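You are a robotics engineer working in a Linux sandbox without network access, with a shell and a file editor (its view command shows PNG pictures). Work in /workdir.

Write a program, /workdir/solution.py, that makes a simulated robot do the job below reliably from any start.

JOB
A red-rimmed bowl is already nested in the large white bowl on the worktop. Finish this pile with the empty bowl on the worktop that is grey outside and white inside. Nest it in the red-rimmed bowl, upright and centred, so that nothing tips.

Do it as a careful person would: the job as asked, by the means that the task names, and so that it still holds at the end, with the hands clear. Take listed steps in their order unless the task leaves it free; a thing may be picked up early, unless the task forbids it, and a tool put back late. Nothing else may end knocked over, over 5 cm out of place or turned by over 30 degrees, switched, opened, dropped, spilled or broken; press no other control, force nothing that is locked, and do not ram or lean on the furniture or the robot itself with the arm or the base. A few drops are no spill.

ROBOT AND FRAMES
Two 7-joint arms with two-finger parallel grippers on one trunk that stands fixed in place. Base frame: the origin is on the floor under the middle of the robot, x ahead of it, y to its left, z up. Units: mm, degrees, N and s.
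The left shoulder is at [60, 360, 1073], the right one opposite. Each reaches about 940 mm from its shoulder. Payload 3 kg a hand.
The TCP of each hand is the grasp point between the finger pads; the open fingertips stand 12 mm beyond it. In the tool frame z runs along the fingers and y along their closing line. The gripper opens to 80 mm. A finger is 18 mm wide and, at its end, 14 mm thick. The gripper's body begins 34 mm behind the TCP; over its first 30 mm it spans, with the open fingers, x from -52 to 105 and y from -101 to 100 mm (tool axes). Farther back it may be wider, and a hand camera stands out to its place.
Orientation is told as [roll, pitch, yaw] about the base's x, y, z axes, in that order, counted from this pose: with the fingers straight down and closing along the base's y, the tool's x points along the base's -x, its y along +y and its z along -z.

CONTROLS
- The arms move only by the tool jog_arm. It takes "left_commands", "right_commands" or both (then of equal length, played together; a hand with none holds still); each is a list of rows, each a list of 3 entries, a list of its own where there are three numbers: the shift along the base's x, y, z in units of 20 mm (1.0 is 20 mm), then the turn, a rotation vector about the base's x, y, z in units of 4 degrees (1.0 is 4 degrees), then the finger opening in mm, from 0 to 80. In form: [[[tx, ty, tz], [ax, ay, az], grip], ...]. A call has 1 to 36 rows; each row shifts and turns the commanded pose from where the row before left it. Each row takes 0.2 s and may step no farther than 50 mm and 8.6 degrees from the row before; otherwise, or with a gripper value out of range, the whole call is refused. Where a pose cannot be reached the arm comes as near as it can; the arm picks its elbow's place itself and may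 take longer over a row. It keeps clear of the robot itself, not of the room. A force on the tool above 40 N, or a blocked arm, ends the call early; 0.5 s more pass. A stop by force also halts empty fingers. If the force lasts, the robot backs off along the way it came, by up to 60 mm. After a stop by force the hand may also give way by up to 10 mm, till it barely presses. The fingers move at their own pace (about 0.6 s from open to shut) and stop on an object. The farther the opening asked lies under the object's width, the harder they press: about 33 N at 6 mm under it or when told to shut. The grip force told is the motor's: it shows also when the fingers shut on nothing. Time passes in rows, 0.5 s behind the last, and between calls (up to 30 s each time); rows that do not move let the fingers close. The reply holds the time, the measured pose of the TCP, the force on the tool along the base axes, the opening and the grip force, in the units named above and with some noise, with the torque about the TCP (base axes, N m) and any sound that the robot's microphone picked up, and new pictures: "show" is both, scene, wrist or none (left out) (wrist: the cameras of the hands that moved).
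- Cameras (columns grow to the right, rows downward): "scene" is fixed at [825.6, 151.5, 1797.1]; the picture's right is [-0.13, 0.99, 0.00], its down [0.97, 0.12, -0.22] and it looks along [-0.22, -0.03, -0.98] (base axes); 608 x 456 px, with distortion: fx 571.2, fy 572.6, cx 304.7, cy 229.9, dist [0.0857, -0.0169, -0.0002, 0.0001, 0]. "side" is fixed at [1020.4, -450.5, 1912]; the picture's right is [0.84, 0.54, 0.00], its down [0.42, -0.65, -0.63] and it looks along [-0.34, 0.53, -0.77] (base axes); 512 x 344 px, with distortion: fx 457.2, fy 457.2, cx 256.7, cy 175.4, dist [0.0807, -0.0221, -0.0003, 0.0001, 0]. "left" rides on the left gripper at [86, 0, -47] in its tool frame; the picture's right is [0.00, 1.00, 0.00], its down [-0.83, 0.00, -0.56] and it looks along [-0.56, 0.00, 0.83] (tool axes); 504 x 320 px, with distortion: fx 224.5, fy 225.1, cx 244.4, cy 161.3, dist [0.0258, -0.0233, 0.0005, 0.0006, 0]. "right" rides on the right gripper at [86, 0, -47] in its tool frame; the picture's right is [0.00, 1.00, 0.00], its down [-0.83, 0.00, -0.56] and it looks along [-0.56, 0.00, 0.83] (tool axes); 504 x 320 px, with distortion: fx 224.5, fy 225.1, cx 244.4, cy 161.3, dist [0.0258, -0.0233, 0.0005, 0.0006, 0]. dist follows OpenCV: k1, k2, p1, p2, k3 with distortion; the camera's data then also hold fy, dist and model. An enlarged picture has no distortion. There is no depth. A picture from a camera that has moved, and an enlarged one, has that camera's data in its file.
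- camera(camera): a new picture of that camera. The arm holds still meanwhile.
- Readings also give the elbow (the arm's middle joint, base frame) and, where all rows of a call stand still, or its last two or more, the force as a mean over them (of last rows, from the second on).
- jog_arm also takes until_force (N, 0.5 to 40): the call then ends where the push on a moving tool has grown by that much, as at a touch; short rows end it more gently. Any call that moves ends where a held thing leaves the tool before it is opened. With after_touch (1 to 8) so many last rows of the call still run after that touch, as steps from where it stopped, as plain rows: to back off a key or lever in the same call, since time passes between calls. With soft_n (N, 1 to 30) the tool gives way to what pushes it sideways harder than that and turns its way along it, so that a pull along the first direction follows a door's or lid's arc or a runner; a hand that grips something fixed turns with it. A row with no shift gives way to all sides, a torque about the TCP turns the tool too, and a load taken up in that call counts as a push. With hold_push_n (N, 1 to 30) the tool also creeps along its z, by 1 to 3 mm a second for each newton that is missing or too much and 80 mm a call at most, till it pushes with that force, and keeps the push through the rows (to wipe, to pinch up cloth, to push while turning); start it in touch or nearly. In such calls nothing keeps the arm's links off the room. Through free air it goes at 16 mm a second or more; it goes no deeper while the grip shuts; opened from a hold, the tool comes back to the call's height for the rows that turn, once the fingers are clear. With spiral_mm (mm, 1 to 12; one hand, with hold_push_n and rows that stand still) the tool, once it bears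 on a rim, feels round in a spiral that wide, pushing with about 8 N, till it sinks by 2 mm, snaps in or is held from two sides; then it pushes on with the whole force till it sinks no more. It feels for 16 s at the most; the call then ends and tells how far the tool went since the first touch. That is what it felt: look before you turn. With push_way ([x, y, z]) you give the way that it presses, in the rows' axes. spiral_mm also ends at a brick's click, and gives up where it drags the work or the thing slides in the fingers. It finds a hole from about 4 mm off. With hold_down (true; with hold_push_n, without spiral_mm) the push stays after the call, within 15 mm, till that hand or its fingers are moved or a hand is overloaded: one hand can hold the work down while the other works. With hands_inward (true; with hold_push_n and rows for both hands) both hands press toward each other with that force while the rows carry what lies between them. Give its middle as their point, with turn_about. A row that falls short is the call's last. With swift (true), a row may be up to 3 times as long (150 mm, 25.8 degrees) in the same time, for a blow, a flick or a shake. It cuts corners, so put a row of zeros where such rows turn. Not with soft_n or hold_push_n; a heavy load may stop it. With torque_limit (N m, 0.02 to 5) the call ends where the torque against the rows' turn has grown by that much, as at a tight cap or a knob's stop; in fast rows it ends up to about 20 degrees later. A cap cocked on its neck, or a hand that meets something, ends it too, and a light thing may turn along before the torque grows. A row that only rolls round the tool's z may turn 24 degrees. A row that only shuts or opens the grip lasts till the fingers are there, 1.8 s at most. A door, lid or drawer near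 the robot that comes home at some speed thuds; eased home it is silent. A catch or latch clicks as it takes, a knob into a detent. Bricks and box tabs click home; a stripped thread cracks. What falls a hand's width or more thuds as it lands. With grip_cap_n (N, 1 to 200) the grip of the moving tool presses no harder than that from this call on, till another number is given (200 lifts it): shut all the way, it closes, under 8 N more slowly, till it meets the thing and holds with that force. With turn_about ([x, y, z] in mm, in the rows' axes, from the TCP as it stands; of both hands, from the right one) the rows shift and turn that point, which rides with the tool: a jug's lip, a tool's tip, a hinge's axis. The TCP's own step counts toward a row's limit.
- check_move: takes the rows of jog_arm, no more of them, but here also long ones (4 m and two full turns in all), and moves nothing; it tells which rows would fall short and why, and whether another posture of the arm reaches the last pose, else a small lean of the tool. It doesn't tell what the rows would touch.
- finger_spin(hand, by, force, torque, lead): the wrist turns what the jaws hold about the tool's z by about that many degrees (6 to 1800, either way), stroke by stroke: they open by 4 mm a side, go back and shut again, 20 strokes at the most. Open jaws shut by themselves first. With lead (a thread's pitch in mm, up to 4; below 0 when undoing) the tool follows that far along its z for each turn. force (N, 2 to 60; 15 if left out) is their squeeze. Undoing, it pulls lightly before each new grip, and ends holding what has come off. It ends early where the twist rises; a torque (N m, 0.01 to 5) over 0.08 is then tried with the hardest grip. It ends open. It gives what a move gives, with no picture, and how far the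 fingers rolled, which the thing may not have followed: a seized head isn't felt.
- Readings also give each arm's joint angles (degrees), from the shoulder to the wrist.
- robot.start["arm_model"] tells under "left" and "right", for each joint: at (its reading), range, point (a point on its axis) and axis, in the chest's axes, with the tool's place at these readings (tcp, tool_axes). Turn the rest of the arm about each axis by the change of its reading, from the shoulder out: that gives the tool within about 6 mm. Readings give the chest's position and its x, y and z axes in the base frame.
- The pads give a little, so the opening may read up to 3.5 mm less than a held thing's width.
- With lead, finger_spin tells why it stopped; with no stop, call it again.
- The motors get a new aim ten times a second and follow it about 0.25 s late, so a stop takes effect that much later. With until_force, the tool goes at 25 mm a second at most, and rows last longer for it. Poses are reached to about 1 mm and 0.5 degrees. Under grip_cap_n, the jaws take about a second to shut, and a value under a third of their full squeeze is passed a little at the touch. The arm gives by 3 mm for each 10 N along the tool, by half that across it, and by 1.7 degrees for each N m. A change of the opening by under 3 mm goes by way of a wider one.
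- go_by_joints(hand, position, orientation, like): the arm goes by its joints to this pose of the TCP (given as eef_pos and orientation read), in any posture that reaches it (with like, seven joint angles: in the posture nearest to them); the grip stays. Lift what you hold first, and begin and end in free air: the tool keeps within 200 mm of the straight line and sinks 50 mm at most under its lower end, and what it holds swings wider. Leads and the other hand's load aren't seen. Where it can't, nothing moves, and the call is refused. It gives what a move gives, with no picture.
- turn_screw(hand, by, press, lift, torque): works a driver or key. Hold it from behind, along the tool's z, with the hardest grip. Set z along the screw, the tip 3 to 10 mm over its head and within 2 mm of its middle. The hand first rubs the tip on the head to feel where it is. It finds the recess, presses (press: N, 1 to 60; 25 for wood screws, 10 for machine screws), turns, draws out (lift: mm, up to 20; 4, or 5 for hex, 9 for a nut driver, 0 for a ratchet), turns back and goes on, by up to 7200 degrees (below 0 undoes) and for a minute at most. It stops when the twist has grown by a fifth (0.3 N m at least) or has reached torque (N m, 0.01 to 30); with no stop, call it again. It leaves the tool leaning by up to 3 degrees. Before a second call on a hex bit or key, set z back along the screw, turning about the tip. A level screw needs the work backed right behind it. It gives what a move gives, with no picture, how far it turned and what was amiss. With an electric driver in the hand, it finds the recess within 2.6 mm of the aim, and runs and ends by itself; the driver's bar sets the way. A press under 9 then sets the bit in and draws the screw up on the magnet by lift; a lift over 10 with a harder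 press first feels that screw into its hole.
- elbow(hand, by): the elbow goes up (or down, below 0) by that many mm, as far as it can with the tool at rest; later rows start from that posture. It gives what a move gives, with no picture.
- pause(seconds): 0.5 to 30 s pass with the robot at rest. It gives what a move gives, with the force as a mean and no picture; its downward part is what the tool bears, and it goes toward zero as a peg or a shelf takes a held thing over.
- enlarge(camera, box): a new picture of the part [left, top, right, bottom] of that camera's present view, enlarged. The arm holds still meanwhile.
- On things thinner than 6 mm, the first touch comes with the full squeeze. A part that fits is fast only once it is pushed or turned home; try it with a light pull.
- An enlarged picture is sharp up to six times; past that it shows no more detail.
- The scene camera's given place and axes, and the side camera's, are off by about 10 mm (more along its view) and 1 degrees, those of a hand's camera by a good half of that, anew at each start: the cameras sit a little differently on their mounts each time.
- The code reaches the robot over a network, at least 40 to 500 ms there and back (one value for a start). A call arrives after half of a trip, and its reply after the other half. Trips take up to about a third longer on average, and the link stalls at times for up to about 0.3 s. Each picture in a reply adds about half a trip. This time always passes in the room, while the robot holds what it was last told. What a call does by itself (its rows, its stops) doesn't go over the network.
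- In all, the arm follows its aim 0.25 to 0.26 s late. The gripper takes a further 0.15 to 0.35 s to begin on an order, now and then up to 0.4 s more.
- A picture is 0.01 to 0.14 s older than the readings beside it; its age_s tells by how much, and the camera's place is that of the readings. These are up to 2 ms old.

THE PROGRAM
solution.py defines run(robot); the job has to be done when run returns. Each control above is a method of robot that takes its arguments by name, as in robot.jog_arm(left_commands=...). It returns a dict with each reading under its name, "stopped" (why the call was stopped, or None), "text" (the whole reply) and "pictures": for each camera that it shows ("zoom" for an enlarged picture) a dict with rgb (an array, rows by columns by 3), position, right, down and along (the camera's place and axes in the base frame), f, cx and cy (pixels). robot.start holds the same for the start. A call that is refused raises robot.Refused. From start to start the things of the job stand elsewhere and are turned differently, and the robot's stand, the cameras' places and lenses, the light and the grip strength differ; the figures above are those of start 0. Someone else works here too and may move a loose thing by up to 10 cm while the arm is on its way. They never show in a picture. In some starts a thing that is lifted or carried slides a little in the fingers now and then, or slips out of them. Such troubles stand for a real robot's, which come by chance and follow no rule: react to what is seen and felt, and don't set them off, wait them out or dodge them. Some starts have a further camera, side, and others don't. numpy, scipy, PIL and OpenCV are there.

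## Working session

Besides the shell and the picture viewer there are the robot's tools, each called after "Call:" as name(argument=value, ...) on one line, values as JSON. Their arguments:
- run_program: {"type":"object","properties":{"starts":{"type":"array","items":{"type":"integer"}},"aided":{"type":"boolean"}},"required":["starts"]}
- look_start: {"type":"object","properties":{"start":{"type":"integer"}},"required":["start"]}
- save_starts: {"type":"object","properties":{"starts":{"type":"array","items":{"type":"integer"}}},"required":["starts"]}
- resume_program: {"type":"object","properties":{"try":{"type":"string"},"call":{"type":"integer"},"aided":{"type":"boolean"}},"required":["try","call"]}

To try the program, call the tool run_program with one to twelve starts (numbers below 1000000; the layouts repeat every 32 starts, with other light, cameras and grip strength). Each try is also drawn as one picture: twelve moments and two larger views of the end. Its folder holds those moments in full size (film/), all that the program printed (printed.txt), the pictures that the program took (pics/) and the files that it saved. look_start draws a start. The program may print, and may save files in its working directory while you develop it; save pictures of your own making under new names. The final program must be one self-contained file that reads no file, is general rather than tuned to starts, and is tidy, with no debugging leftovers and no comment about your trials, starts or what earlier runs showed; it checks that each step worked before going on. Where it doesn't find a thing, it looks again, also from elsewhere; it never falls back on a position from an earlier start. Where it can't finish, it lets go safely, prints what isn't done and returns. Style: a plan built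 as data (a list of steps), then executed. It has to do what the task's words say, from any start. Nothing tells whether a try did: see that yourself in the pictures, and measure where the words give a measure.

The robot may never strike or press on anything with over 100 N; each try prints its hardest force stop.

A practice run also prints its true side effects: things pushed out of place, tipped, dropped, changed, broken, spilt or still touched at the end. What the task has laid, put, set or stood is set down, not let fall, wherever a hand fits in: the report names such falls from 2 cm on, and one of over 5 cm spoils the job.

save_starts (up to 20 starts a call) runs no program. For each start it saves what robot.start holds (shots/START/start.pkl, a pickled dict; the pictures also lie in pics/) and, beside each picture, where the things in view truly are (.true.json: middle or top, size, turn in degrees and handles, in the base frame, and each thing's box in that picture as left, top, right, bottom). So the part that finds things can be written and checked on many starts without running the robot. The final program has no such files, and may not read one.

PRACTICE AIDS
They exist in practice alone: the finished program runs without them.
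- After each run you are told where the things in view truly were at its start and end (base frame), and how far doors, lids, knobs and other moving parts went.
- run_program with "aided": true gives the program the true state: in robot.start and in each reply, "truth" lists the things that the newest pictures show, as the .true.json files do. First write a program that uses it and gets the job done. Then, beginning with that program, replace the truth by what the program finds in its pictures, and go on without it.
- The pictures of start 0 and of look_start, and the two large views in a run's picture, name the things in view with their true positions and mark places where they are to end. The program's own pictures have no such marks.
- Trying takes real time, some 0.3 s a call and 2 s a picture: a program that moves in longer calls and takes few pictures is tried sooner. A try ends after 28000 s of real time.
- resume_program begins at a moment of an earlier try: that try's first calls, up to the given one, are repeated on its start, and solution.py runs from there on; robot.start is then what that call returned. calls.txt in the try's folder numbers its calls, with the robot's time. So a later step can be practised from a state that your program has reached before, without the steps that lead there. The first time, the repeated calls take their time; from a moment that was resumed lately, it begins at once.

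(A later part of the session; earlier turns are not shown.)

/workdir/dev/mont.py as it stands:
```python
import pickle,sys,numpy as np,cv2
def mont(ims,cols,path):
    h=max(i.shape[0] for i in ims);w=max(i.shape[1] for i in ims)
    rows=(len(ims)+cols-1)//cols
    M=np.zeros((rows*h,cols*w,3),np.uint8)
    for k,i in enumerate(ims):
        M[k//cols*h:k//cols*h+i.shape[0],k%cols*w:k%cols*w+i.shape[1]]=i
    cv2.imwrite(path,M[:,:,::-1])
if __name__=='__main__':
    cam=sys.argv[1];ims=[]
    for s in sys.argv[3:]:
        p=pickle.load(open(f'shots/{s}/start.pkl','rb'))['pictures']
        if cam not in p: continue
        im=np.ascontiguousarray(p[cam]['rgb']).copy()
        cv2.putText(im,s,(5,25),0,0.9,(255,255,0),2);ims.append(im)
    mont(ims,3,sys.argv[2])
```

View /workdir/dev/a.png

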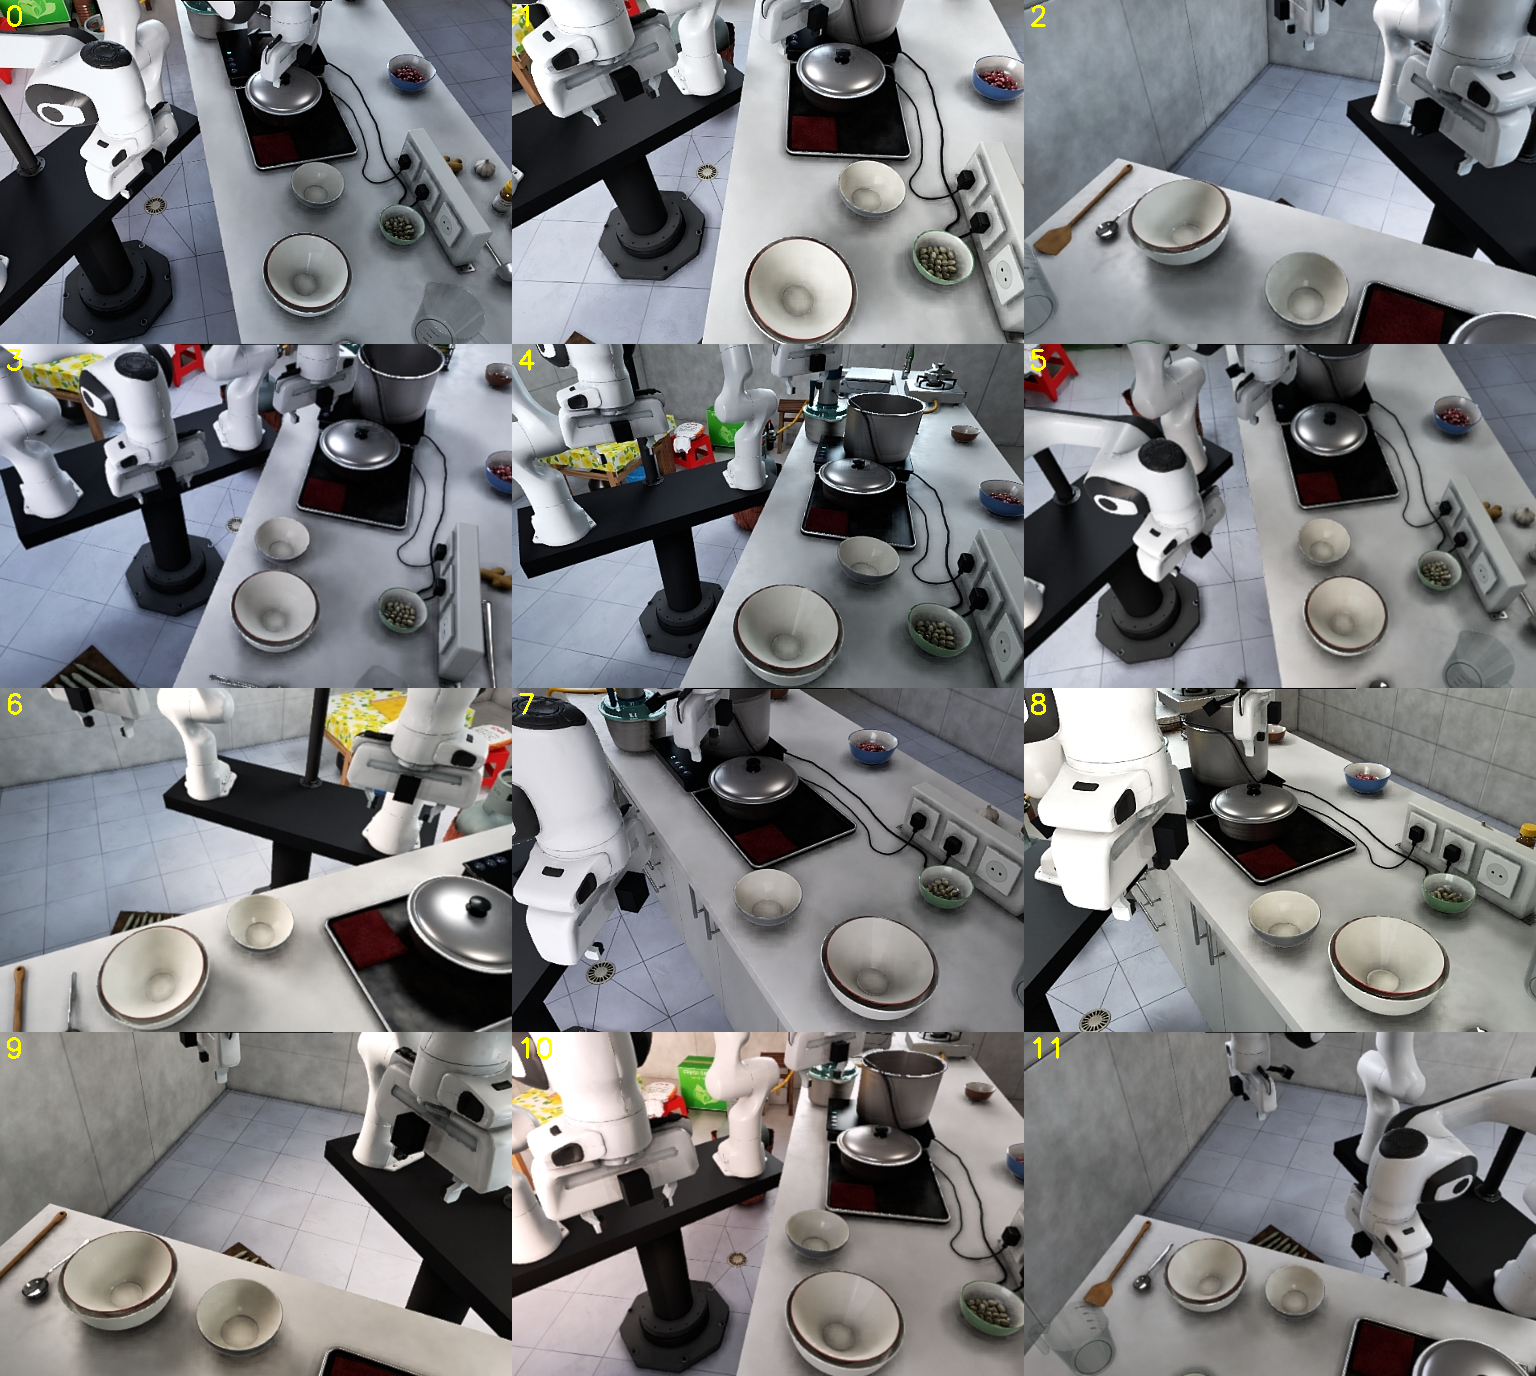

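View /workdir/dev/b.png

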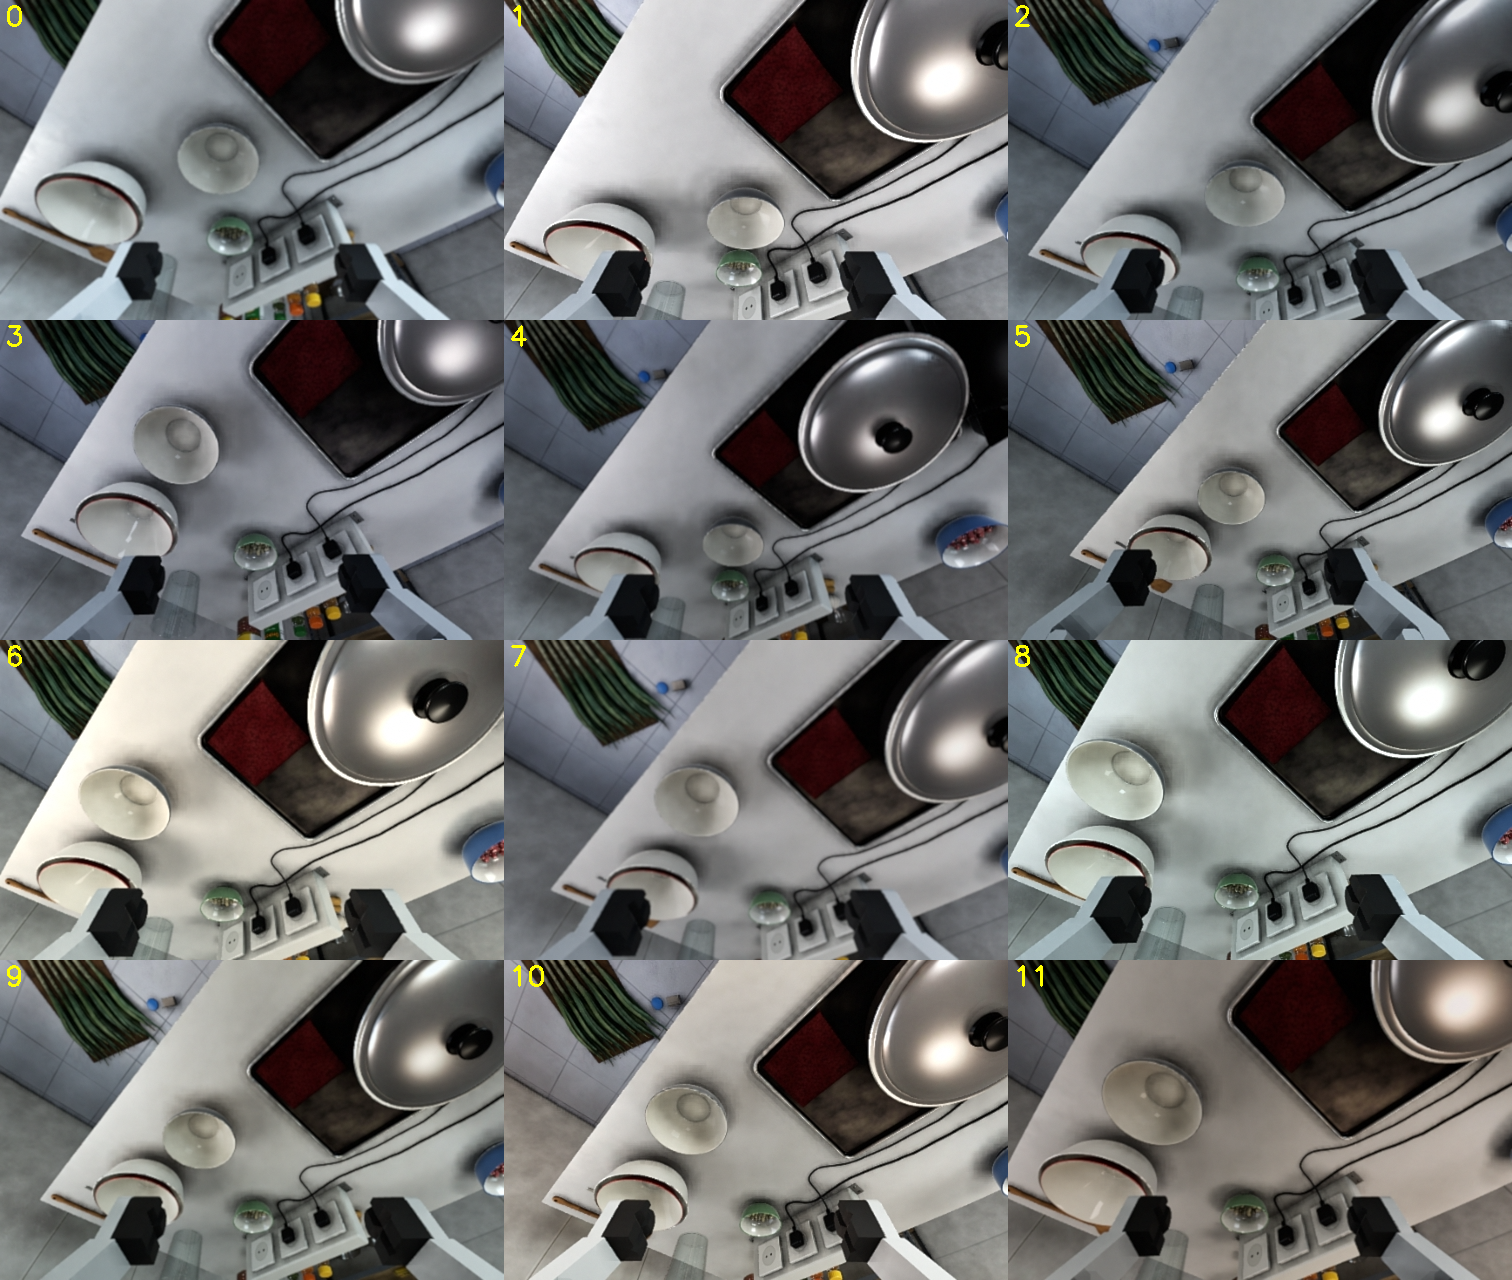

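```bash
cd /workdir; python3 -c "
import pickle,json
A={}
for i in range(16):
    s=pickle.load(open(f'shots/{i}/start.pkl','rb'))
    T={}
    for c in s['pictures']:
        for t in json.load(open(f'shots/{i}/pics/000_{c}.true.json'))['things']:
            T.setdefault(t['name'],{}).update(t); A.setdefault(t['name'],{}).update(t,start=i)
    b=T['cereal bowl'];n=T['noodle bowl']
    print(i,b['centre'],b['size'],n['top'],n.get('centre'),n['yaw'],s['left_eef_pos'],s['right_eef_pos'],len(s['pictures']),s['pictures']['scene']['position'],s['pictures']['scene']['f'],s['pictures']['left']['f'])
for k,v in A.items(): print(v)
"
python3 - <<'E'
import pickle,cv2,numpy as np,sys
sys.path.insert(0,'/workdir/dev')
from mont import mont
ims=[]
for s,c,b in [(8,'side',(210,180,450,344)),(7,'side',(210,160,450,344)),(6,'scene',(250,170,490,456)),(10,'scene',(210,150,530,320))]:
    im=pickle.load(open(f'/workdir/shots/{s}/start.pkl','rb'))['pictures'][c]['rgb'][b[1]:b[3],b[0]:b[2]]
    k=min(900/im.shape[1],650/im.shape[0])
    ims.append(cv2.resize(im,None,fx=k,fy=k,interpolation=cv2.INTER_CUBIC))
mont(ims,2,'/workdir/dev/a.png')
E
```

```text
0 [724.0, 321.0, 884.0] [150.0, 148.0, 68.0] [834.0, 57.0, 865.0] None -45.0 [581.1, 371.5, 1205.0] [515.6, -78.1, 1216.3] 4 [ 825.6  151.5 1797.1] 571.2 224.5
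1 [803.0, 315.0, 884.0] [150.0, 148.0, 68.0] [870.0, 21.0, 865.0] None -45.0 [543.7, 320.3, 1162.9] [533.3, -63.4, 1205.4] 4 [ 874.6  394.1 1757.1] 453.4 224.5
2 [701.0, 268.0, 884.0] [150.0, 148.0, 68.0] [870.0, 22.0, 865.0] None -45.0 [499.0, 282.7, 1177.0] [520.0, -165.8, 1177.5] 4 [ 854.2   25.1 1815.7] 561.7 224.5
3 [688.0, 151.0, 884.0] [150.0, 148.0, 68.0] [870.0, 22.0, 865.0] [870.0, 22.0, 899.0] -45.0 [602.1, 270.1, 1224.1] [646.9, -126.9, 1193.3] 4 [ 744.1   54.6 1815. ] 500.7 224.5
4 [824.0, 280.0, 884.0] [150.0, 148.0, 68.0] [905.0, -14.0, 865.0] None -45.0 [479.4, 318.2, 1237.6] [486.9, -167.2, 1158.5] 4 [ 821.   236.6 1842.9] 453.4 224.5
5 [706.0, 253.0, 884.0] [150.0, 148.0, 68.0] [870.0, 92.0, 865.0] None -45.0 [484.5, 291.2, 1249.6] [582.5, -100.2, 1192.1] 4 [ 616.1   68.  1840.4] 601.2 224.5
6 [665.0, 152.0, 884.0] [150.0, 148.0, 68.0] [870.0, 22.0, 865.0] None -45.0 [520.9, 356.7, 1190.5] [599.0, -206.3, 1261.8] 4 [ 805.  -111.7 1830.2] 601.2 224.5
7 [629.0, 222.0, 884.0] [150.0, 148.0, 68.0] [870.0, 92.0, 865.0] None -45.0 [481.4, 315.7, 1202.6] [503.7, -110.3, 1165.0] 4 [ 763.1   90.  1860.4] 506.1 224.5
8 [699.0, 81.0, 884.0] [150.0, 148.0, 68.0] [905.0, -14.0, 865.0] None -45.0 [591.1, 297.7, 1194.4] [603.2, -252.0, 1219.5] 4 [ 902.8  -14.  1828.8] 532.6 224.5
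9 [736.0, 145.0, 884.0] [150.0, 148.0, 68.0] [905.0, -14.0, 865.0] [905.0, -14.0, 899.0] -45.0 [519.6, 245.9, 1229.1] [647.1, -196.2, 1208.6] 4 [ 832.1  -33.9 1827.1] 492.9 224.5
10 [621.0, 190.0, 884.0] [150.0, 148.0, 68.0] [834.0, 57.0, 865.0] [834.0, 57.0, 899.0] -45.0 [473.1, 304.4, 1208.2] [637.3, -206.4, 1168.0] 4 [ 534.7  -45.2 1837.4] 601.2 224.5
11 [689.0, 162.0, 884.0] [150.0, 148.0, 68.0] [870.0, 21.0, 865.0] None -45.0 [599.8, 315.8, 1167.0] [632.3, -188.3, 1229.6] 4 [ 926.4    9.6 1782. ] 524.5 224.5
12 [612.0, 195.0, 884.0] [150.0, 148.0, 68.0] [834.0, 57.0, 865.0] None -45.0 [501.8, 271.7, 1199.3] [533.4, -165.1, 1156.7] 4 [ 991.4  114.5 2131.5] 601.2 224.5
13 [698.0, 231.0, 884.0] [150.0, 148.0, 68.0] [870.0, 21.0, 865.0] None -45.0 [566.3, 316.6, 1175.6] [563.6, -86.6, 1227.9] 4 [ 928.7   75.3 1780.9] 518.9 224.5
14 [658.0, 218.0, 884.0] [150.0, 148.0, 68.0] [870.0, 92.0, 865.0] None -45.0 [515.8, 361.3, 1183.2] [521.0, -141.4, 1226.6] 4 [ 649.4   89.3 1877.3] 601.2 224.5
15 [656.0, 168.0, 884.0] [150.0, 148.0, 68.0] [870.0, 21.0, 865.0] [870.0, 21.0, 899.0] -45.0 [493.9, 230.9, 1201.1] [612.4, -118.2, 1224.3] 4 [ 868.2   10.8 1803.8] 502.2 224.5
{'name': 'cereal bowl', 'centre': [656.0, 168.0, 884.0], 'size': [150.0, 148.0, 68.0], 'yaw': -129.0, 'tilt': 0, 'foot_top_z': [850.0, 918.0], 'box': [259, 217, 345, 286], 'start': 15}
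{'name': 'noodle bowl', 'top': [870.0, 21.0, 865.0], 'size': [190.0, 187.0, 85.0], 'yaw': -45.0, 'start': 15, 'centre': [870.0, 21.0, 899.0], 'tilt': 0, 'foot_top_z': [857.0, 942.0], 'box': [88, 242, 219, 342]}
{'name': 'dark red dishcloth', 'centre': [565.0, 378.0, 860.0], 'corners': [[654.0, 378.0, 857.0], [566.0, 467.0, 857.0], [476.0, 381.0, 857.0], [564.0, 292.0, 857.0]], 'top_z': 864.0, 'own_corners': [[476.0, 381.0, 857.0], [564.0, 292.0, 857.0], [569.0, 294.0, 863.0], [480.0, 381.0, 863.0]], 'lies_open': 0.52, 'box': [382, 246, 489, 315], 'start': 15}
{'name': 'domed steel lid', 'centre': [485.0, 559.0, 963.0], 'size': [240.0, 240.0, 59.0], 'yaw': -45.0, 'tilt': 0, 'foot_top_z': [934.0, 993.0], 'handles': [[485.0, 559.0, 986.0]], 'box': [485, 205, 520, 274], 'start': 15}
{'name': 'dark steel tray', 'centre': [547.0, 591.0, 858.0], 'size': [385.0, 325.0, 16.0], 'yaw': -45.0, 'tilt': 0, 'foot_top_z': [850.0, 866.0], 'box': [340, 159, 523, 307], 'start': 14}
{'name': 'chopper cord', 'centre': [530.0, 712.0, 955.0], 'corners': [[934.0, 538.0, 905.0], [53.0, 874.0, 1078.0], [53.0, 874.0, 1078.0], [884.0, 495.0, 853.0]], 'top_z': 1106.0, 'box': [410, 149, 525, 356], 'start': 14}
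{'name': 'shallow steel pan', 'centre': [485.0, 629.0, 896.0], 'size': [251.0, 251.0, 84.0], 'yaw': -45.0, 'tilt': 0, 'foot_top_z': [854.0, 938.0], 'box': [409, 141, 522, 228], 'start': 14}
{'name': 'chopper plug', 'centre': [942.0, 475.0, 928.0], 'size': [34.0, 50.0, 43.0], 'yaw': -45.0, 'tilt': 90, 'foot_top_z': [903.0, 953.0], 'box': [308, 240, 329, 267], 'start': 11}
{'name': 'large white bowl', 'centre': [870.0, 21.0, 893.0], 'size': [210.0, 205.0, 86.0], 'yaw': -45.0, 'tilt': 0, 'foot_top_z': [850.0, 936.0], 'box': [80, 241, 226, 352], 'start': 15}
{'name': 'cooker power key', 'centre': [275.0, 578.0, 910.0], 'handles': [[275.0, 578.0, 911.0]], 'moves': 'slides', 'axis': [0.0, 0.0, -1.0], 'now': -0.0, 'shut_open': [0.0, 2.0], 'box': [476, 175, 484, 181], 'start': 6}
```

View /workdir/dev/a.png

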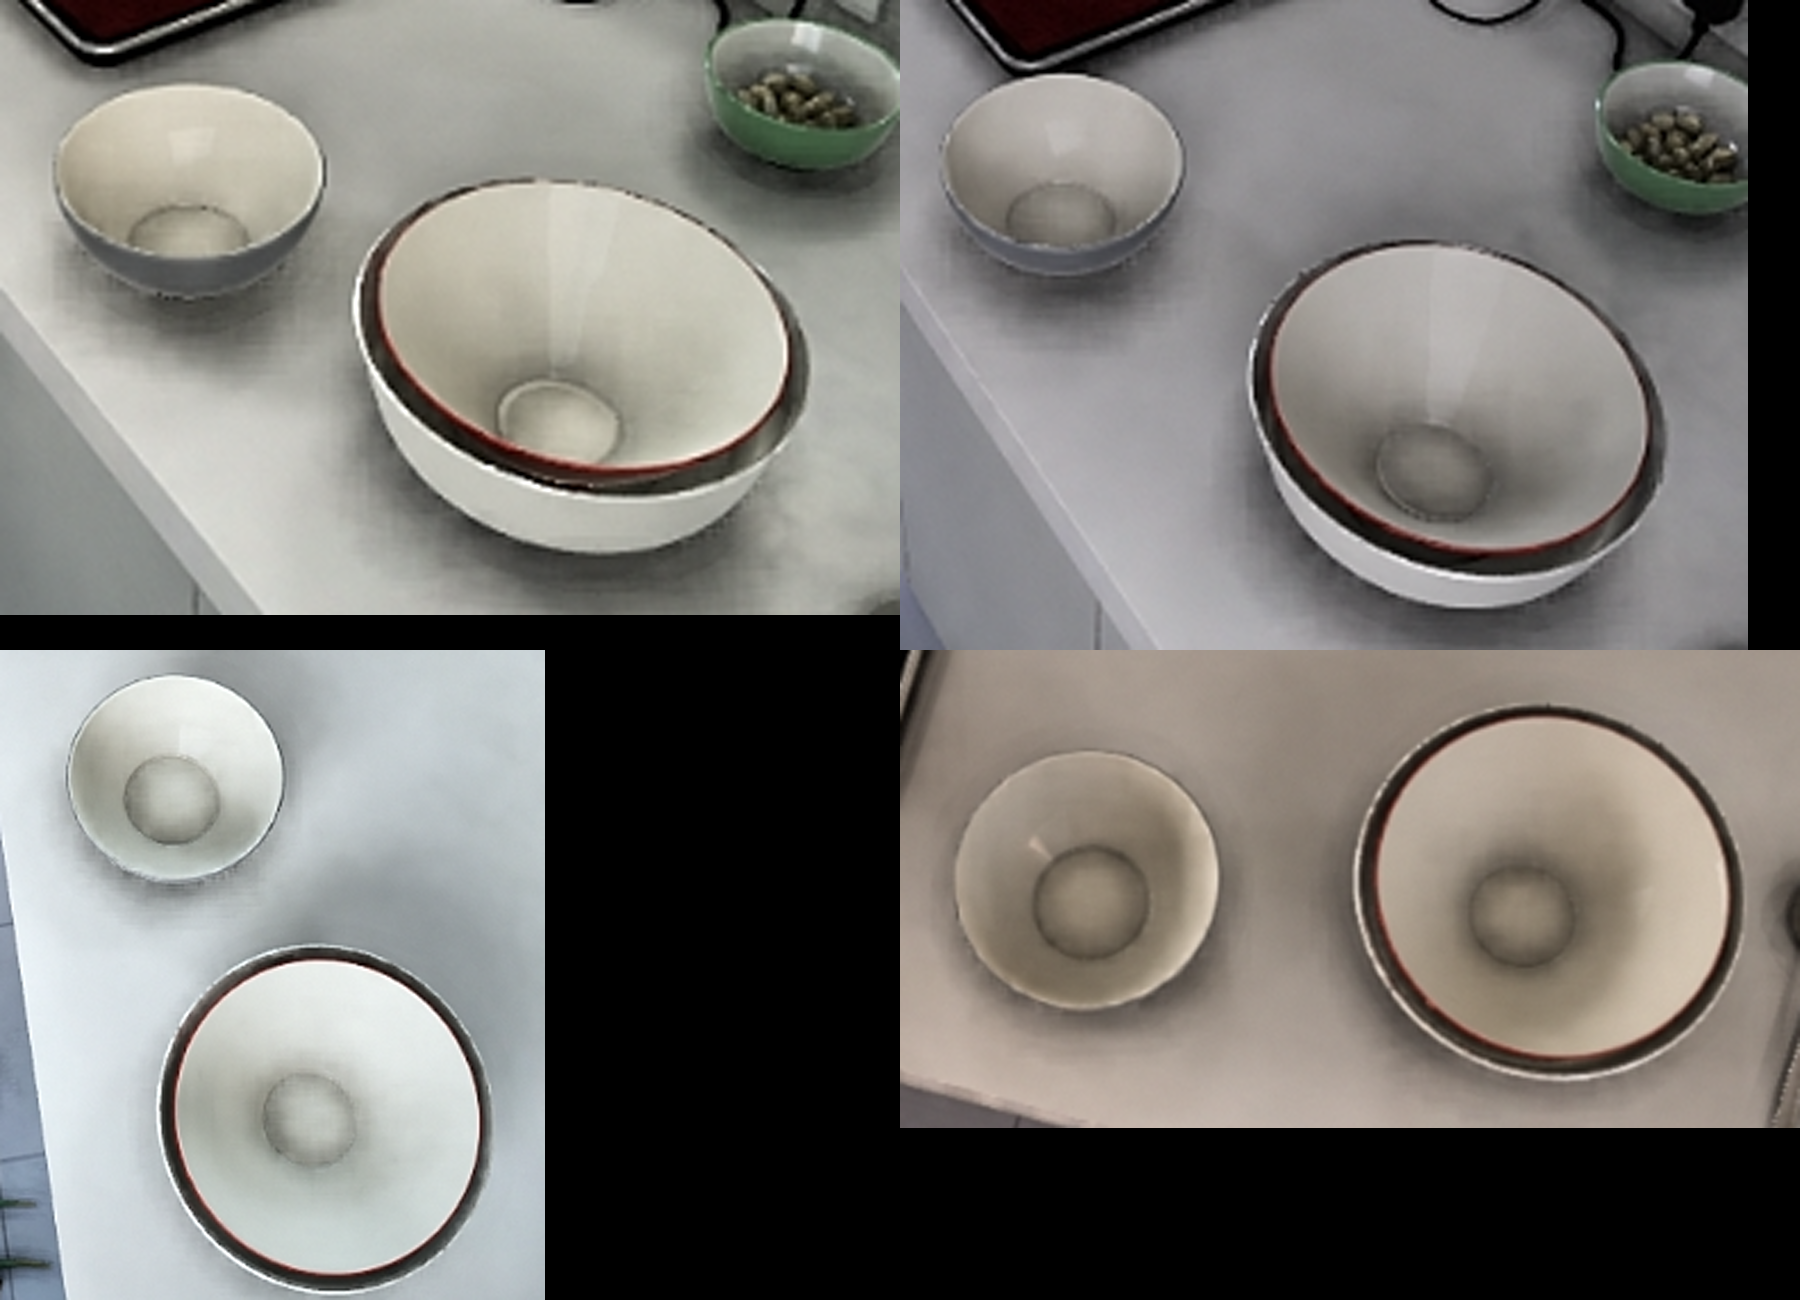

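```bash
cd /workdir; cat > dev/lib0.py <<'E'
import numpy as np, pickle
from scipy.spatial.transform import Rotation as Rot
R0=np.diag([-1.,1,-1]); UP=np.array([0,0,1.])
class Rig:
    def __init__(s,robot):
        s.r=robot; s.last=robot.start; s.grip={'left':80,'right':80}; s.T={}; s.log=[]
        s.note(robot.start,'start')
    def note(s,r,tag):
        if 'left_eef_pos' in r: s.last=r
        for t in r.get('truth') or []: s.T.setdefault(t['name'],{}).update(t)
        s.log.append((tag,dict(r),s.pose('left'),s.pose('right'),{k:dict(v) for k,v in s.T.items()}))
        return r
    def save(s): pickle.dump(s.log,open('log.pkl','wb'))
    def pose(s,h='left'):
        return np.array(s.last[h+'_eef_pos'],float), Rot.from_euler('xyz',s.last[h+'_orientation'],degrees=True).as_matrix()@R0
    def say(s,tag,h='left'):
        r=s.last; b=s.T.get('cereal bowl',{})
        print(f"{tag:10s} t{r['clock']:.1f}",r[h+'_eef_pos'],r[h+'_orientation'],'F',r[h+'_force'],'T',r[h+'_torque'],'w',r[h+'_grip_width'],r[h+'_gripper_force'],r['stopped'],'|',b.get('centre'),b.get('tilt'),b.get('foot_top_z'))
    def move(s,tag,p=None,R=None,grip=None,h='left',step=35,turn=7,still=0,**kw):
        p0,Ra=s.pose(h)
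        if grip is not None: s.grip[h]=grip
        d=np.zeros(3) if p is None else np.array(p)-p0
        w=np.zeros(3) if R is None else Rot.from_matrix(R@Ra.T).as_rotvec(degrees=True)
        n=int(min(36-still,max(1,np.ceil(np.linalg.norm(d)/step),np.ceil(np.linalg.norm(w)/turn))))
        rows=[[(d/n/20).tolist(),(w/n/4).tolist(),s.grip[h]]]*n+[[[0,0,0],[0,0,0],s.grip[h]]]*still
        r=s.note(s.r.jog_arm(**{h+'_commands':rows},**kw),tag); s.say(tag,h); return r
    def cam(s,c,tag=''): return s.note(s.r.camera(camera=c),tag)
    def zoom(s,c,pic,P,rad,tag=''):
        d=np.array(P)-pic['position']; z=d@pic['along']; u=pic['cx']+pic['f']*(d@pic['right'])/z; v=pic['cy']+pic['f']*(d@pic['down'])/z; k=pic['f']*rad/z
        H,W=pic['rgb'].shape[:2]
        return s.note(s.r.enlarge(camera=c,box=[int(max(0,u-k)),int(max(0,v-k)),int(min(W,u+k)),int(min(H,v+k))]),tag)
def grasp_R(az,lean,side):
    u=np.array([np.cos(np.radians(az)),np.sin(np.radians(az)),0]); a=np.radians(lean)
    z=-np.cos(a)*UP-np.sin(a)*u; y=side*(np.cos(a)*u-np.sin(a)*UP)
    return u,np.column_stack([np.cross(y,z),y,z])
E
cat > dev/e1.py <<'E'
def run(robot):
    g=Rig(robot)
    try: go(g,robot)
    finally: g.save()
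def go(g,robot):
    B=np.array(g.T['cereal bowl']['centre']); P=np.array(g.T['noodle bowl']['top'])
    side=robot.start['pictures']['side']; scene=robot.start['pictures']['scene']
    r=g.zoom('side',side,B,100); print(r['text'],{k:(v if k!='rgb' else v.shape) for k,v in r['pictures']['zoom'].items()},list(r))
    g.zoom('side',side,P+[0,0,30],135)
    g.move('park',[480,-380,1250],h='right')
    az=np.degrees(np.arctan2(360-P[1],60-P[0]))
    u,R=grasp_R(az,20,1)
    G=np.array([B[0],B[1],918])+u*72.5+R[:,2]*6
    r=g.move('pre',G-R[:,2]*120,R,40,show='both'); print(r['text'])
    B=np.array(g.T['cereal bowl']['centre'])
    G=np.array([B[0],B[1],918])+u*72.5+R[:,2]*6
    g.move('pre2',G-R[:,2]*50,R,40,show='both')
    g.move('down',G,R,step=12,show='both')
    g.move('shut',grip=0,still=3,show='both')
    g.zoom('side',side,G,110)
    g.move('lift',G+UP*25,step=8,still=3,show='both')
    g.move('lift',G+UP*115,step=20,still=3,show='both')
    g.zoom('side',side,G+UP*115,130)
    Bn=np.array(g.T['cereal bowl']['centre']); p,_=g.pose()
    g.move('over',p+[P[0]-Bn[0],P[1]-Bn[1],0],step=20,still=3,show='both')
    p,_=g.pose()
    g.move('lower',p-UP*65,step=15,still=3,show='both')
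    g.zoom('side',side,P+[0,0,70],135)
    p,_=g.pose()
    r=g.move('touch',p-UP*45,step=2,until_force=2,show='both'); print(r['text'])
    g.zoom('side',side,P+[0,0,70],135)
    g.move('open',grip=12,still=3,show='both')
    g.zoom('side',side,P+[0,0,70],135)
    p,R=g.pose()
    g.move('out',p-R[:,2]*40,step=5,show='both')
    g.move('out',p-R[:,2]*150,step=25,show='both')
    g.zoom('side',side,P+[0,0,70],135)
    g.zoom('scene',scene,P+[0,0,70],135)
E
cat dev/lib0.py dev/e1.py > solution.py
```

```text
(no output)
```

Call:
run_program(starts=[8], aided=true)

```text
start 8: the program ran to its end; ended at 31 s after 22 calls; force stops 0; side effects: none; picture: runs/002_start8/film.png
truly, at the start (base frame, mm): cereal bowl middle [699.0, 81.0, 884.0], turned -132.0 degrees; noodle bowl top [905.0, -14.0, 865.0], turned -45.0 degrees; domed steel lid middle [520.0, 523.0, 963.0], turned -45.0 degrees; dark red dishcloth middle [600.0, 343.0, 860.0], its own corners [[512.0, 346.0, 857.0], [599.0, 257.0, 857.0], [605.0, 259.0, 863.0], [515.0, 346.0, 863.0]], 52% lying open; shallow steel pan middle [520.0, 523.0, 896.0], turned -45.0 degrees; dark steel tray middle [582.0, 485.0, 858.0], turned -45.0 degrees; chopper cord middle [565.0, 606.0, 955.0]
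truly, at the end (base frame, mm): cereal bowl middle [896.0, -8.0, 911.0], turned -133.0 degrees; noodle bowl top [901.0, -11.0, 865.0], turned -44.0 degrees; noodle bowl middle [901.0, -11.0, 900.0], turned -44.0 degrees; large white bowl middle [903.0, -13.0, 893.0], turned -45.0 degrees; soup spoon middle [1011.0, -148.0, 859.0], turned 43.0 degrees; green bowl middle [1039.0, 262.0, 876.0], turned -45.0 degrees; dark red dishcloth middle [600.0, 343.0, 860.0], its own corners [[512.0, 346.0, 857.0], [599.0, 257.0, 857.0], [605.0, 259.0, 863.0], [515.0, 346.0, 863.0]], 52% lying open; cooker plug middle [1055.0, 363.0, 928.0], turned -45.0 degrees; top right drawer unit drawer middle [1030.0, 6.0, 721.0], slid to 0.0 (shut 0.0, open 495.0); wooden spatula middle [1086.0, -208.0, 856.0], turned 47.0 degrees
truly, parts that move: top right drawer unit drawer slides from 0 (shut) to 495 (open) mm: 0 at the start, 0 to 0 on the way, 0 at the end; second right drawer unit drawer slides from 0 (shut) to 495 (open) mm: 0 at the start, 0 to 0 on the way, 0 at the end
, 81.0, 884.0] 0 [850.0, 918.0]
shut       t10.5 [636.6, 109.5, 913.2] [-19.8, 0.0, 66.3] F [0.8, 0.3, 0.9] T [0.11, 0.23, 0.01] w 3.4 20.0 None | [701.0, 79.0, 887.0] 2 [849.0, 925.0]
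lift       t13.5 [634.1, 110.3, 936.8] [-19.8, 0.0, 66.3] F [-0.3, 0.3, -3.3] T [0.08, 0.19, 0.0] w 3.4 20.4 None | [699.0, 79.0, 910.0] 2 [873.0, 948.0]
lift       t15.8 [634.3, 108.8, 1027.8] [-20.0, -0.1, 66.3] F [-0.2, -1.6, -3.2] T [0.11, 0.22, -0.02] w 3.4 20.7 None | [699.0, 78.0, 1002.0] 2 [964.0, 1040.0]
over       t19.6 [840.5, 16.5, 1027.4] [-20.0, -0.1, 66.3] F [0.4, -0.1, -2.8] T [0.11, 0.2, -0.01] w 3.4 19.9 None | [905.0, -14.0, 1001.0] 2 [963.0, 1039.0]
lower      t21.9 [840.1, 16.1, 962.5] [-20.0, -0.1, 66.3] F [0.5, -0.1, -2.7] T [0.1, 0.22, 0.01] w 3.4 20.1 None | [905.0, -15.0, 936.0] 2 [898.0, 974.0]
touch      t24.7 [840.6, 16.9, 946.4] [-20.0, -0.1, 66.3] F [1.9, -0.4, -3.8] T [0.05, 0.22, 0.0] w 3.4 20.1 stopped in row 10 (left hand): the force on the tool changed by as much as was asked; the commanded pose now lies on the row's line, as far along as the tool got | [905.0, -14.0, 920.0] 2 [883.0, 958.0]
clock: 24.7
left_eef_pos: [840.6, 16.9, 946.4]
left_orientation: [-20.0, -0.1, 66.3]
left_force: [1.9, -0.4, -3.8]
left_torque: [0.05, 0.22, 0.0]
left_grip_width: 3.4
left_gripper_force: 20.1
left_joint angles: [19.9, 57.9, 7.1, 53.3, -7.6, 49.1, 92.9]
left_elbow: [350.6, 243.1, 1172.4]
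right_eef_pos: [479.8, -380.2, 1250.2]
right_orientation: [0.0, 0.0, 0.0]
right_force: [0.1, -0.2, -0.4]
right_torque: [0.02, 0.02, -0.02]
right_grip_width: 80.1
right_gripper_force: 0.0
right_joint angles: [0.6, -24.5, -2.6, 117.4, -1.1, 87.0, -1.8]
right_elbow: [3.2, -364.3, 1393.6]
left joints allow a turn about the tool's z of: [310.0, -30.0]
chest position: [-0.2, -0.0, 1073.1]
chest axes: [[1.0, 0.0, -0.0001], [0.0, 1.0, 0.0], [0.0001, 0.0, 1.0]]
stopped in row 10 (left hand): the force on the tool changed by as much as was asked; the commanded pose now lies on the row's line, as far along as the tool got
open       t26.8 [841.5, 16.3, 948.7] [-20.0, 0.0, 66.3] F [0.0, -0.4, 2.3] T [-0.01, 0.01, 0.03] w 12.0 0.0 None | [905.0, -14.0, 912.0] 2 [876.0, 948.0]
out        t29.2 [828.5, 21.4, 984.7] [-20.0, -0.1, 66.3] F [0.1, 0.2, -0.2] T [-0.02, 0.01, 0.01] w 12.4 0.0 None | [896.0, -8.0, 911.0] 7 [867.0, 956.0]
out        t30.9 [794.7, 37.6, 1088.7] [-19.9, -0.1, 66.3] F [0.8, 0.0, -0.6] T [0.01, -0.01, -0.02] w 12.4 0.0 None | [896.0, -8.0, 911.0] 7 [867.0, 956.0]
```

View /workdir/runs/002_start8/film.png

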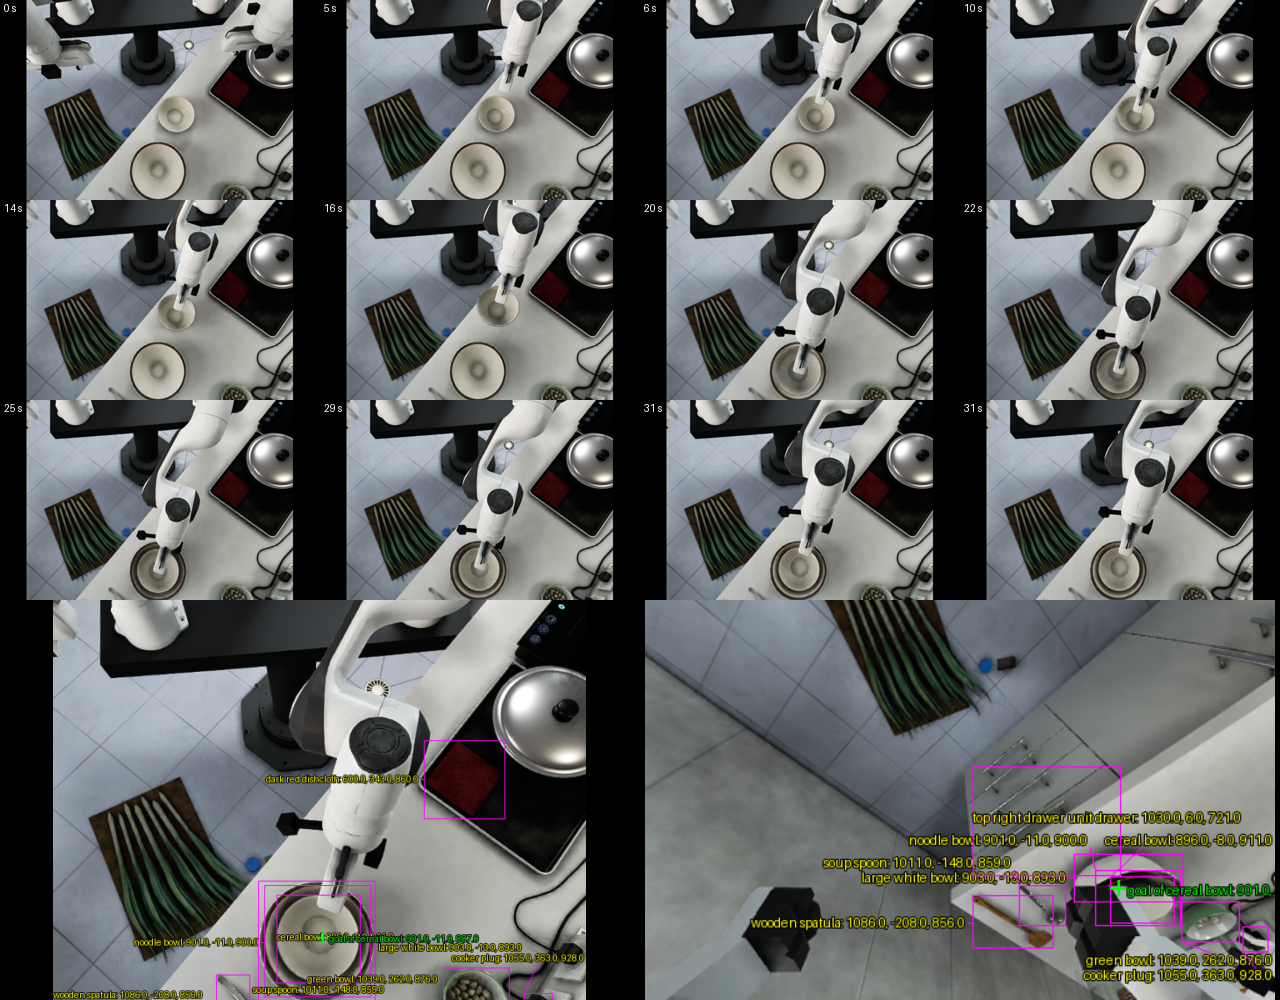

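```bash
cd /workdir/runs/002_start8; ls . pics film | tr '\n' ' '; cat calls.txt | cut -c1-150; head -c 3500 printed.txt
```

```text
.: calls.txt film film.png log.pkl pics printed.txt solution.py  film: 00_0s.png 01_5s.png 02_6s.png 03_10s.png 04_14s.png 05_16s.png 06_20s.png 07_22s.png 08_25s.png 09_29s.png 10_31s.png 11_31s.png  pics: 000_left.json 000_left.png 000_right.json 000_right.png 000_scene.json 000_scene.png 000_side.json 000_side.png 001_zoom.json 001_zoom.png 002_zoom.json 002_zoom.png 004_left.json 004_left.png 004_scene.json 004_scene.png 005_left.json 005_left.png 005_scene.json 005_scene.png 006_left.json 006_left.png 006_scene.json 006_scene.png 007_left.json 007_left.png 007_scene.json 007_scene.png 008_zoom.json 008_zoom.png 009_left.json 009_left.png 009_scene.json 009_scene.png 010_left.json 010_left.png 010_scene.json 010_scene.png 011_zoom.json 011_zoom.png 012_left.json 012_left.png 012_scene.json 012_scene.png 013_left.json 013_left.png 013_scene.json 013_scene.png 014_zoom.json 014_zoom.png 015_left.json 015_left.png 015_scene.json 015_scene.png 016_zoom.json 016_zoom.png 017_left.json 017_left.png 017_scene.json 017_scene.png 018_zoom.json 018_zoom.png 019_left.json 019_left.png 019_scene.json 019_scene.png 020_left.json 020_left.png 020_scene.json 020_scene.png 021_zoom.json 021_zoom.png 022_zoom.json 022_zoom.png 1 0.1 s enlarge
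2 0.2 s enlarge
3 2.1 s jog_arm
4 4.7 s jog_arm
5 6.0 s jog_arm
6 7.7 s jog_arm
7 10.5 s jog_arm
8 10.7 s enlarge
9 13.5 s jog_arm
10 15.8 s jog_arm
11 16.0 s enlarge
12 19.6 s jog_arm
13 21.9 s jog_arm
14 22.1 s enlarge
15 24.7 s jog_arm
16 24.9 s enlarge
17 26.8 s jog_arm
18 27.0 s enlarge
19 29.2 s jog_arm
20 30.9 s jog_arm
21 31.1 s enlarge
22 31.2 s enlarge
3.62 times; it has an f, cx and cy of its own {'position': array([ 837. , -627. , 1523.2]), 'right': array([0.9802, 0.198 , 0.    ]), 'down': array([ 0.1101, -0.5452, -0.831 ]), 'along': array([-0.1645,  0.8146, -0.5563]), 'f': 1654.5, 'cx': 249.3, 'cy': -49.4, 'age_s': 0.119, 'rgb': (346, 512, 3)} ['stopped', 'text', '3.62 times; it has an f, cx and cy of its own', 'truth', 'pictures']
park       t2.1 [479.5, -380.6, 1250.1] [0.1, -0.1, 0.1] F [0.1, -0.2, 0.2] T [-0.03, 0.01, -0.01] w 80.1 0.1 None | [699.0, 81.0, 884.0] 0 [850.0, 918.0]
pre        t4.7 [596.0, 127.1, 1025.1] [-20.1, -0.3, 66.5] F [-0.5, -0.6, -0.1] T [-0.01, 0.0, 0.0] w 39.9 0.0 None | [699.0, 81.0, 884.0] 0 [850.0, 918.0]
clock: 4.7
left_eef_pos: [596.0, 127.1, 1025.1]
left_orientation: [-20.1, -0.3, 66.5]
left_force: [-0.5, -0.6, -0.1]
left_torque: [-0.01, 0.0, 0.0]
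left_grip_width: 39.9
left_gripper_force: 0.0
left_joint angles: [10.1, 1.6, 13.4, 130.7, -1.3, 27.7, 90.9]
left_elbow: [143.8, 323.3, 1387.4]
right_eef_pos: [479.8, -380.2, 1250.3]
right_orientation: [0.0, 0.0, 0.1]
right_force: [0.0, -0.4, 0.3]
right_torque: [0.0, 0.01, 0.01]
right_grip_width: 80.1
right_gripper_force: 0.1
right_joint angles: [0.6, -24.5, -2.6, 117.4, -1.1, 87.0, -1.8]
right_elbow: [3.2, -364.3, 1393.6]
left joints allow a turn about the tool's z of: [300.0, -20.0]
chest position: [-0.4, -0.0, 1073.1]
chest axes: [[1.0, 0.0, 0.0001], [0.0, 1.0, 0.0], [-0.0001, 0.0, 1.0]]
pre2       t6.0 [617.7, 115.7, 959.1] [-19.7, 0.4, 65.7] F [-0.7, -0.8, -0.1] T [0.0, -0.04, 0.0] w 39.9 0.1 None | [699.0, 81.0, 884.0] 0 [850.0, 918.0]
down       t7.7 [635.7, 109.2, 913.2] [-20.1, 0.2, 66.3] F [-0.6, 0.3, 0.2] T [0.01, -0.02, 0.0] w 39.9 0.0 None | [699.0, 81.0, 884.0] 0 [850.0, 918.0]
shut       t10.5 [636.6, 109.5, 913.2] [-19.8, 0.0, 66.3] F [0.8, 0.3, 0.9] T [0.11, 0.23, 0.01] w 3.4 20.0 None | [701.0, 79.0, 887.0] 2 [849.0, 925.0]
lift       t13.5 [634.1, 110.3, 936.8] [-19.8, 0.0, 66.3] F [-0.3, 0.3, -3.3] T [0.08, 0.19, 0.0] w 3.4 20.4 None | [699.0, 79.0, 910.0] 2 [873.0, 948.0]
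lift       t15.8 [634.3, 108.8, 1027.8] [-20.0, -0.1, 66.3] F [-0.2, -1.6, -3.2] T [0.11, 0.22, -0.02] w 3.4 20.7 None | [699.0, 78.0, 1002.0] 2 [964.0, 1040.0]
over       t19.6 [840.5, 16.5, 1027.4] [-20.0, -0.1, 66.3] F [0.4, -0.1, -2.8] T [0.11, 0.2, -0.01] w 3.4 19.9 None | [905.0, -14.0, 1001.0] 2 [963.0, 1039.0]
lower      t21.9 [840.1, 16.1, 962.5] [-20.0, -0.1, 66.3] F [0.5, -0.1, -2.7] T [0.1, 0.22, 0.01] w 3.4 20.1 None | [905.0, -15.0, 936.0] 2 [898.0, 974.0]
touch      t24.7 [840.6, 16.9, 946.4] [-20.0, -0.1, 66.3] F [1.9, -0.4, -3.8] T [0.05, 0.22, 0.0] w 3.4 20.1 stopped in row 10 (left hand): the force on the tool changed by as much as was asked; the commanded pose now lies on the row's line, as far along as the tool got | [905.0, -14.0, 920.0] 2 [883.0, 958.0]
clock: 24.7
left_eef_pos: [840.6, 16.9, 946.4]
left_orientation: [-20.0, -0.1, 66.3]
left_force: [1.9, -0.4, -3.8]
left_torque: [0.05, 0.22, 0.0]
left_grip_width: 3.4
left_gripper_force: 20.1
left_joint angles: [19.9, 57.9, 7.1, 53.3, -7.6, 49.1, 92.9]
left_elbow: [350.6, 243.1, 1172.4]
right_eef_pos: [479.8, -380.2, 1250.2]
right_orientation: [0.0, 0.0, 0.0]
right_force: [0.1, -0.2, -0.4]
right_torque: [0.02, 0.02, -0.02]
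right_grip_width: 80.1
right_gripper_force: 0.0
right_joint angles: [0.6, -24.5, -2.6, 117.4, -1.1, 87.0, -1.8]
right_elbow: [3.2, -364.3, 1393.6]
left joints allow a turn about the tool's z of: [310.0, -30.0]
chest position: 
```

```bash
cd /workdir; cat > dev/mp.py <<'E'
import sys,cv2,os
sys.path.insert(0,'/workdir/dev')
from mont import mont
ims=[]
for f in sys.argv[3:]:
    im=cv2.imread(f)[:,:,::-1].copy(); cv2.putText(im,os.path.basename(f)[:-4],(5,18),0,0.55,(255,255,0),1); ims.append(im)
mont(ims,int(sys.argv[2]),sys.argv[1])
E
python3 dev/mp.py dev/a.png 3 runs/002_start8/pics/*zoom.png;python3 dev/mp.py dev/b.png 3 runs/002_start8/pics/0{04,05,06,07,09,10,12,13,15,17,19,20}_left.png
```

```text
(no output)
```

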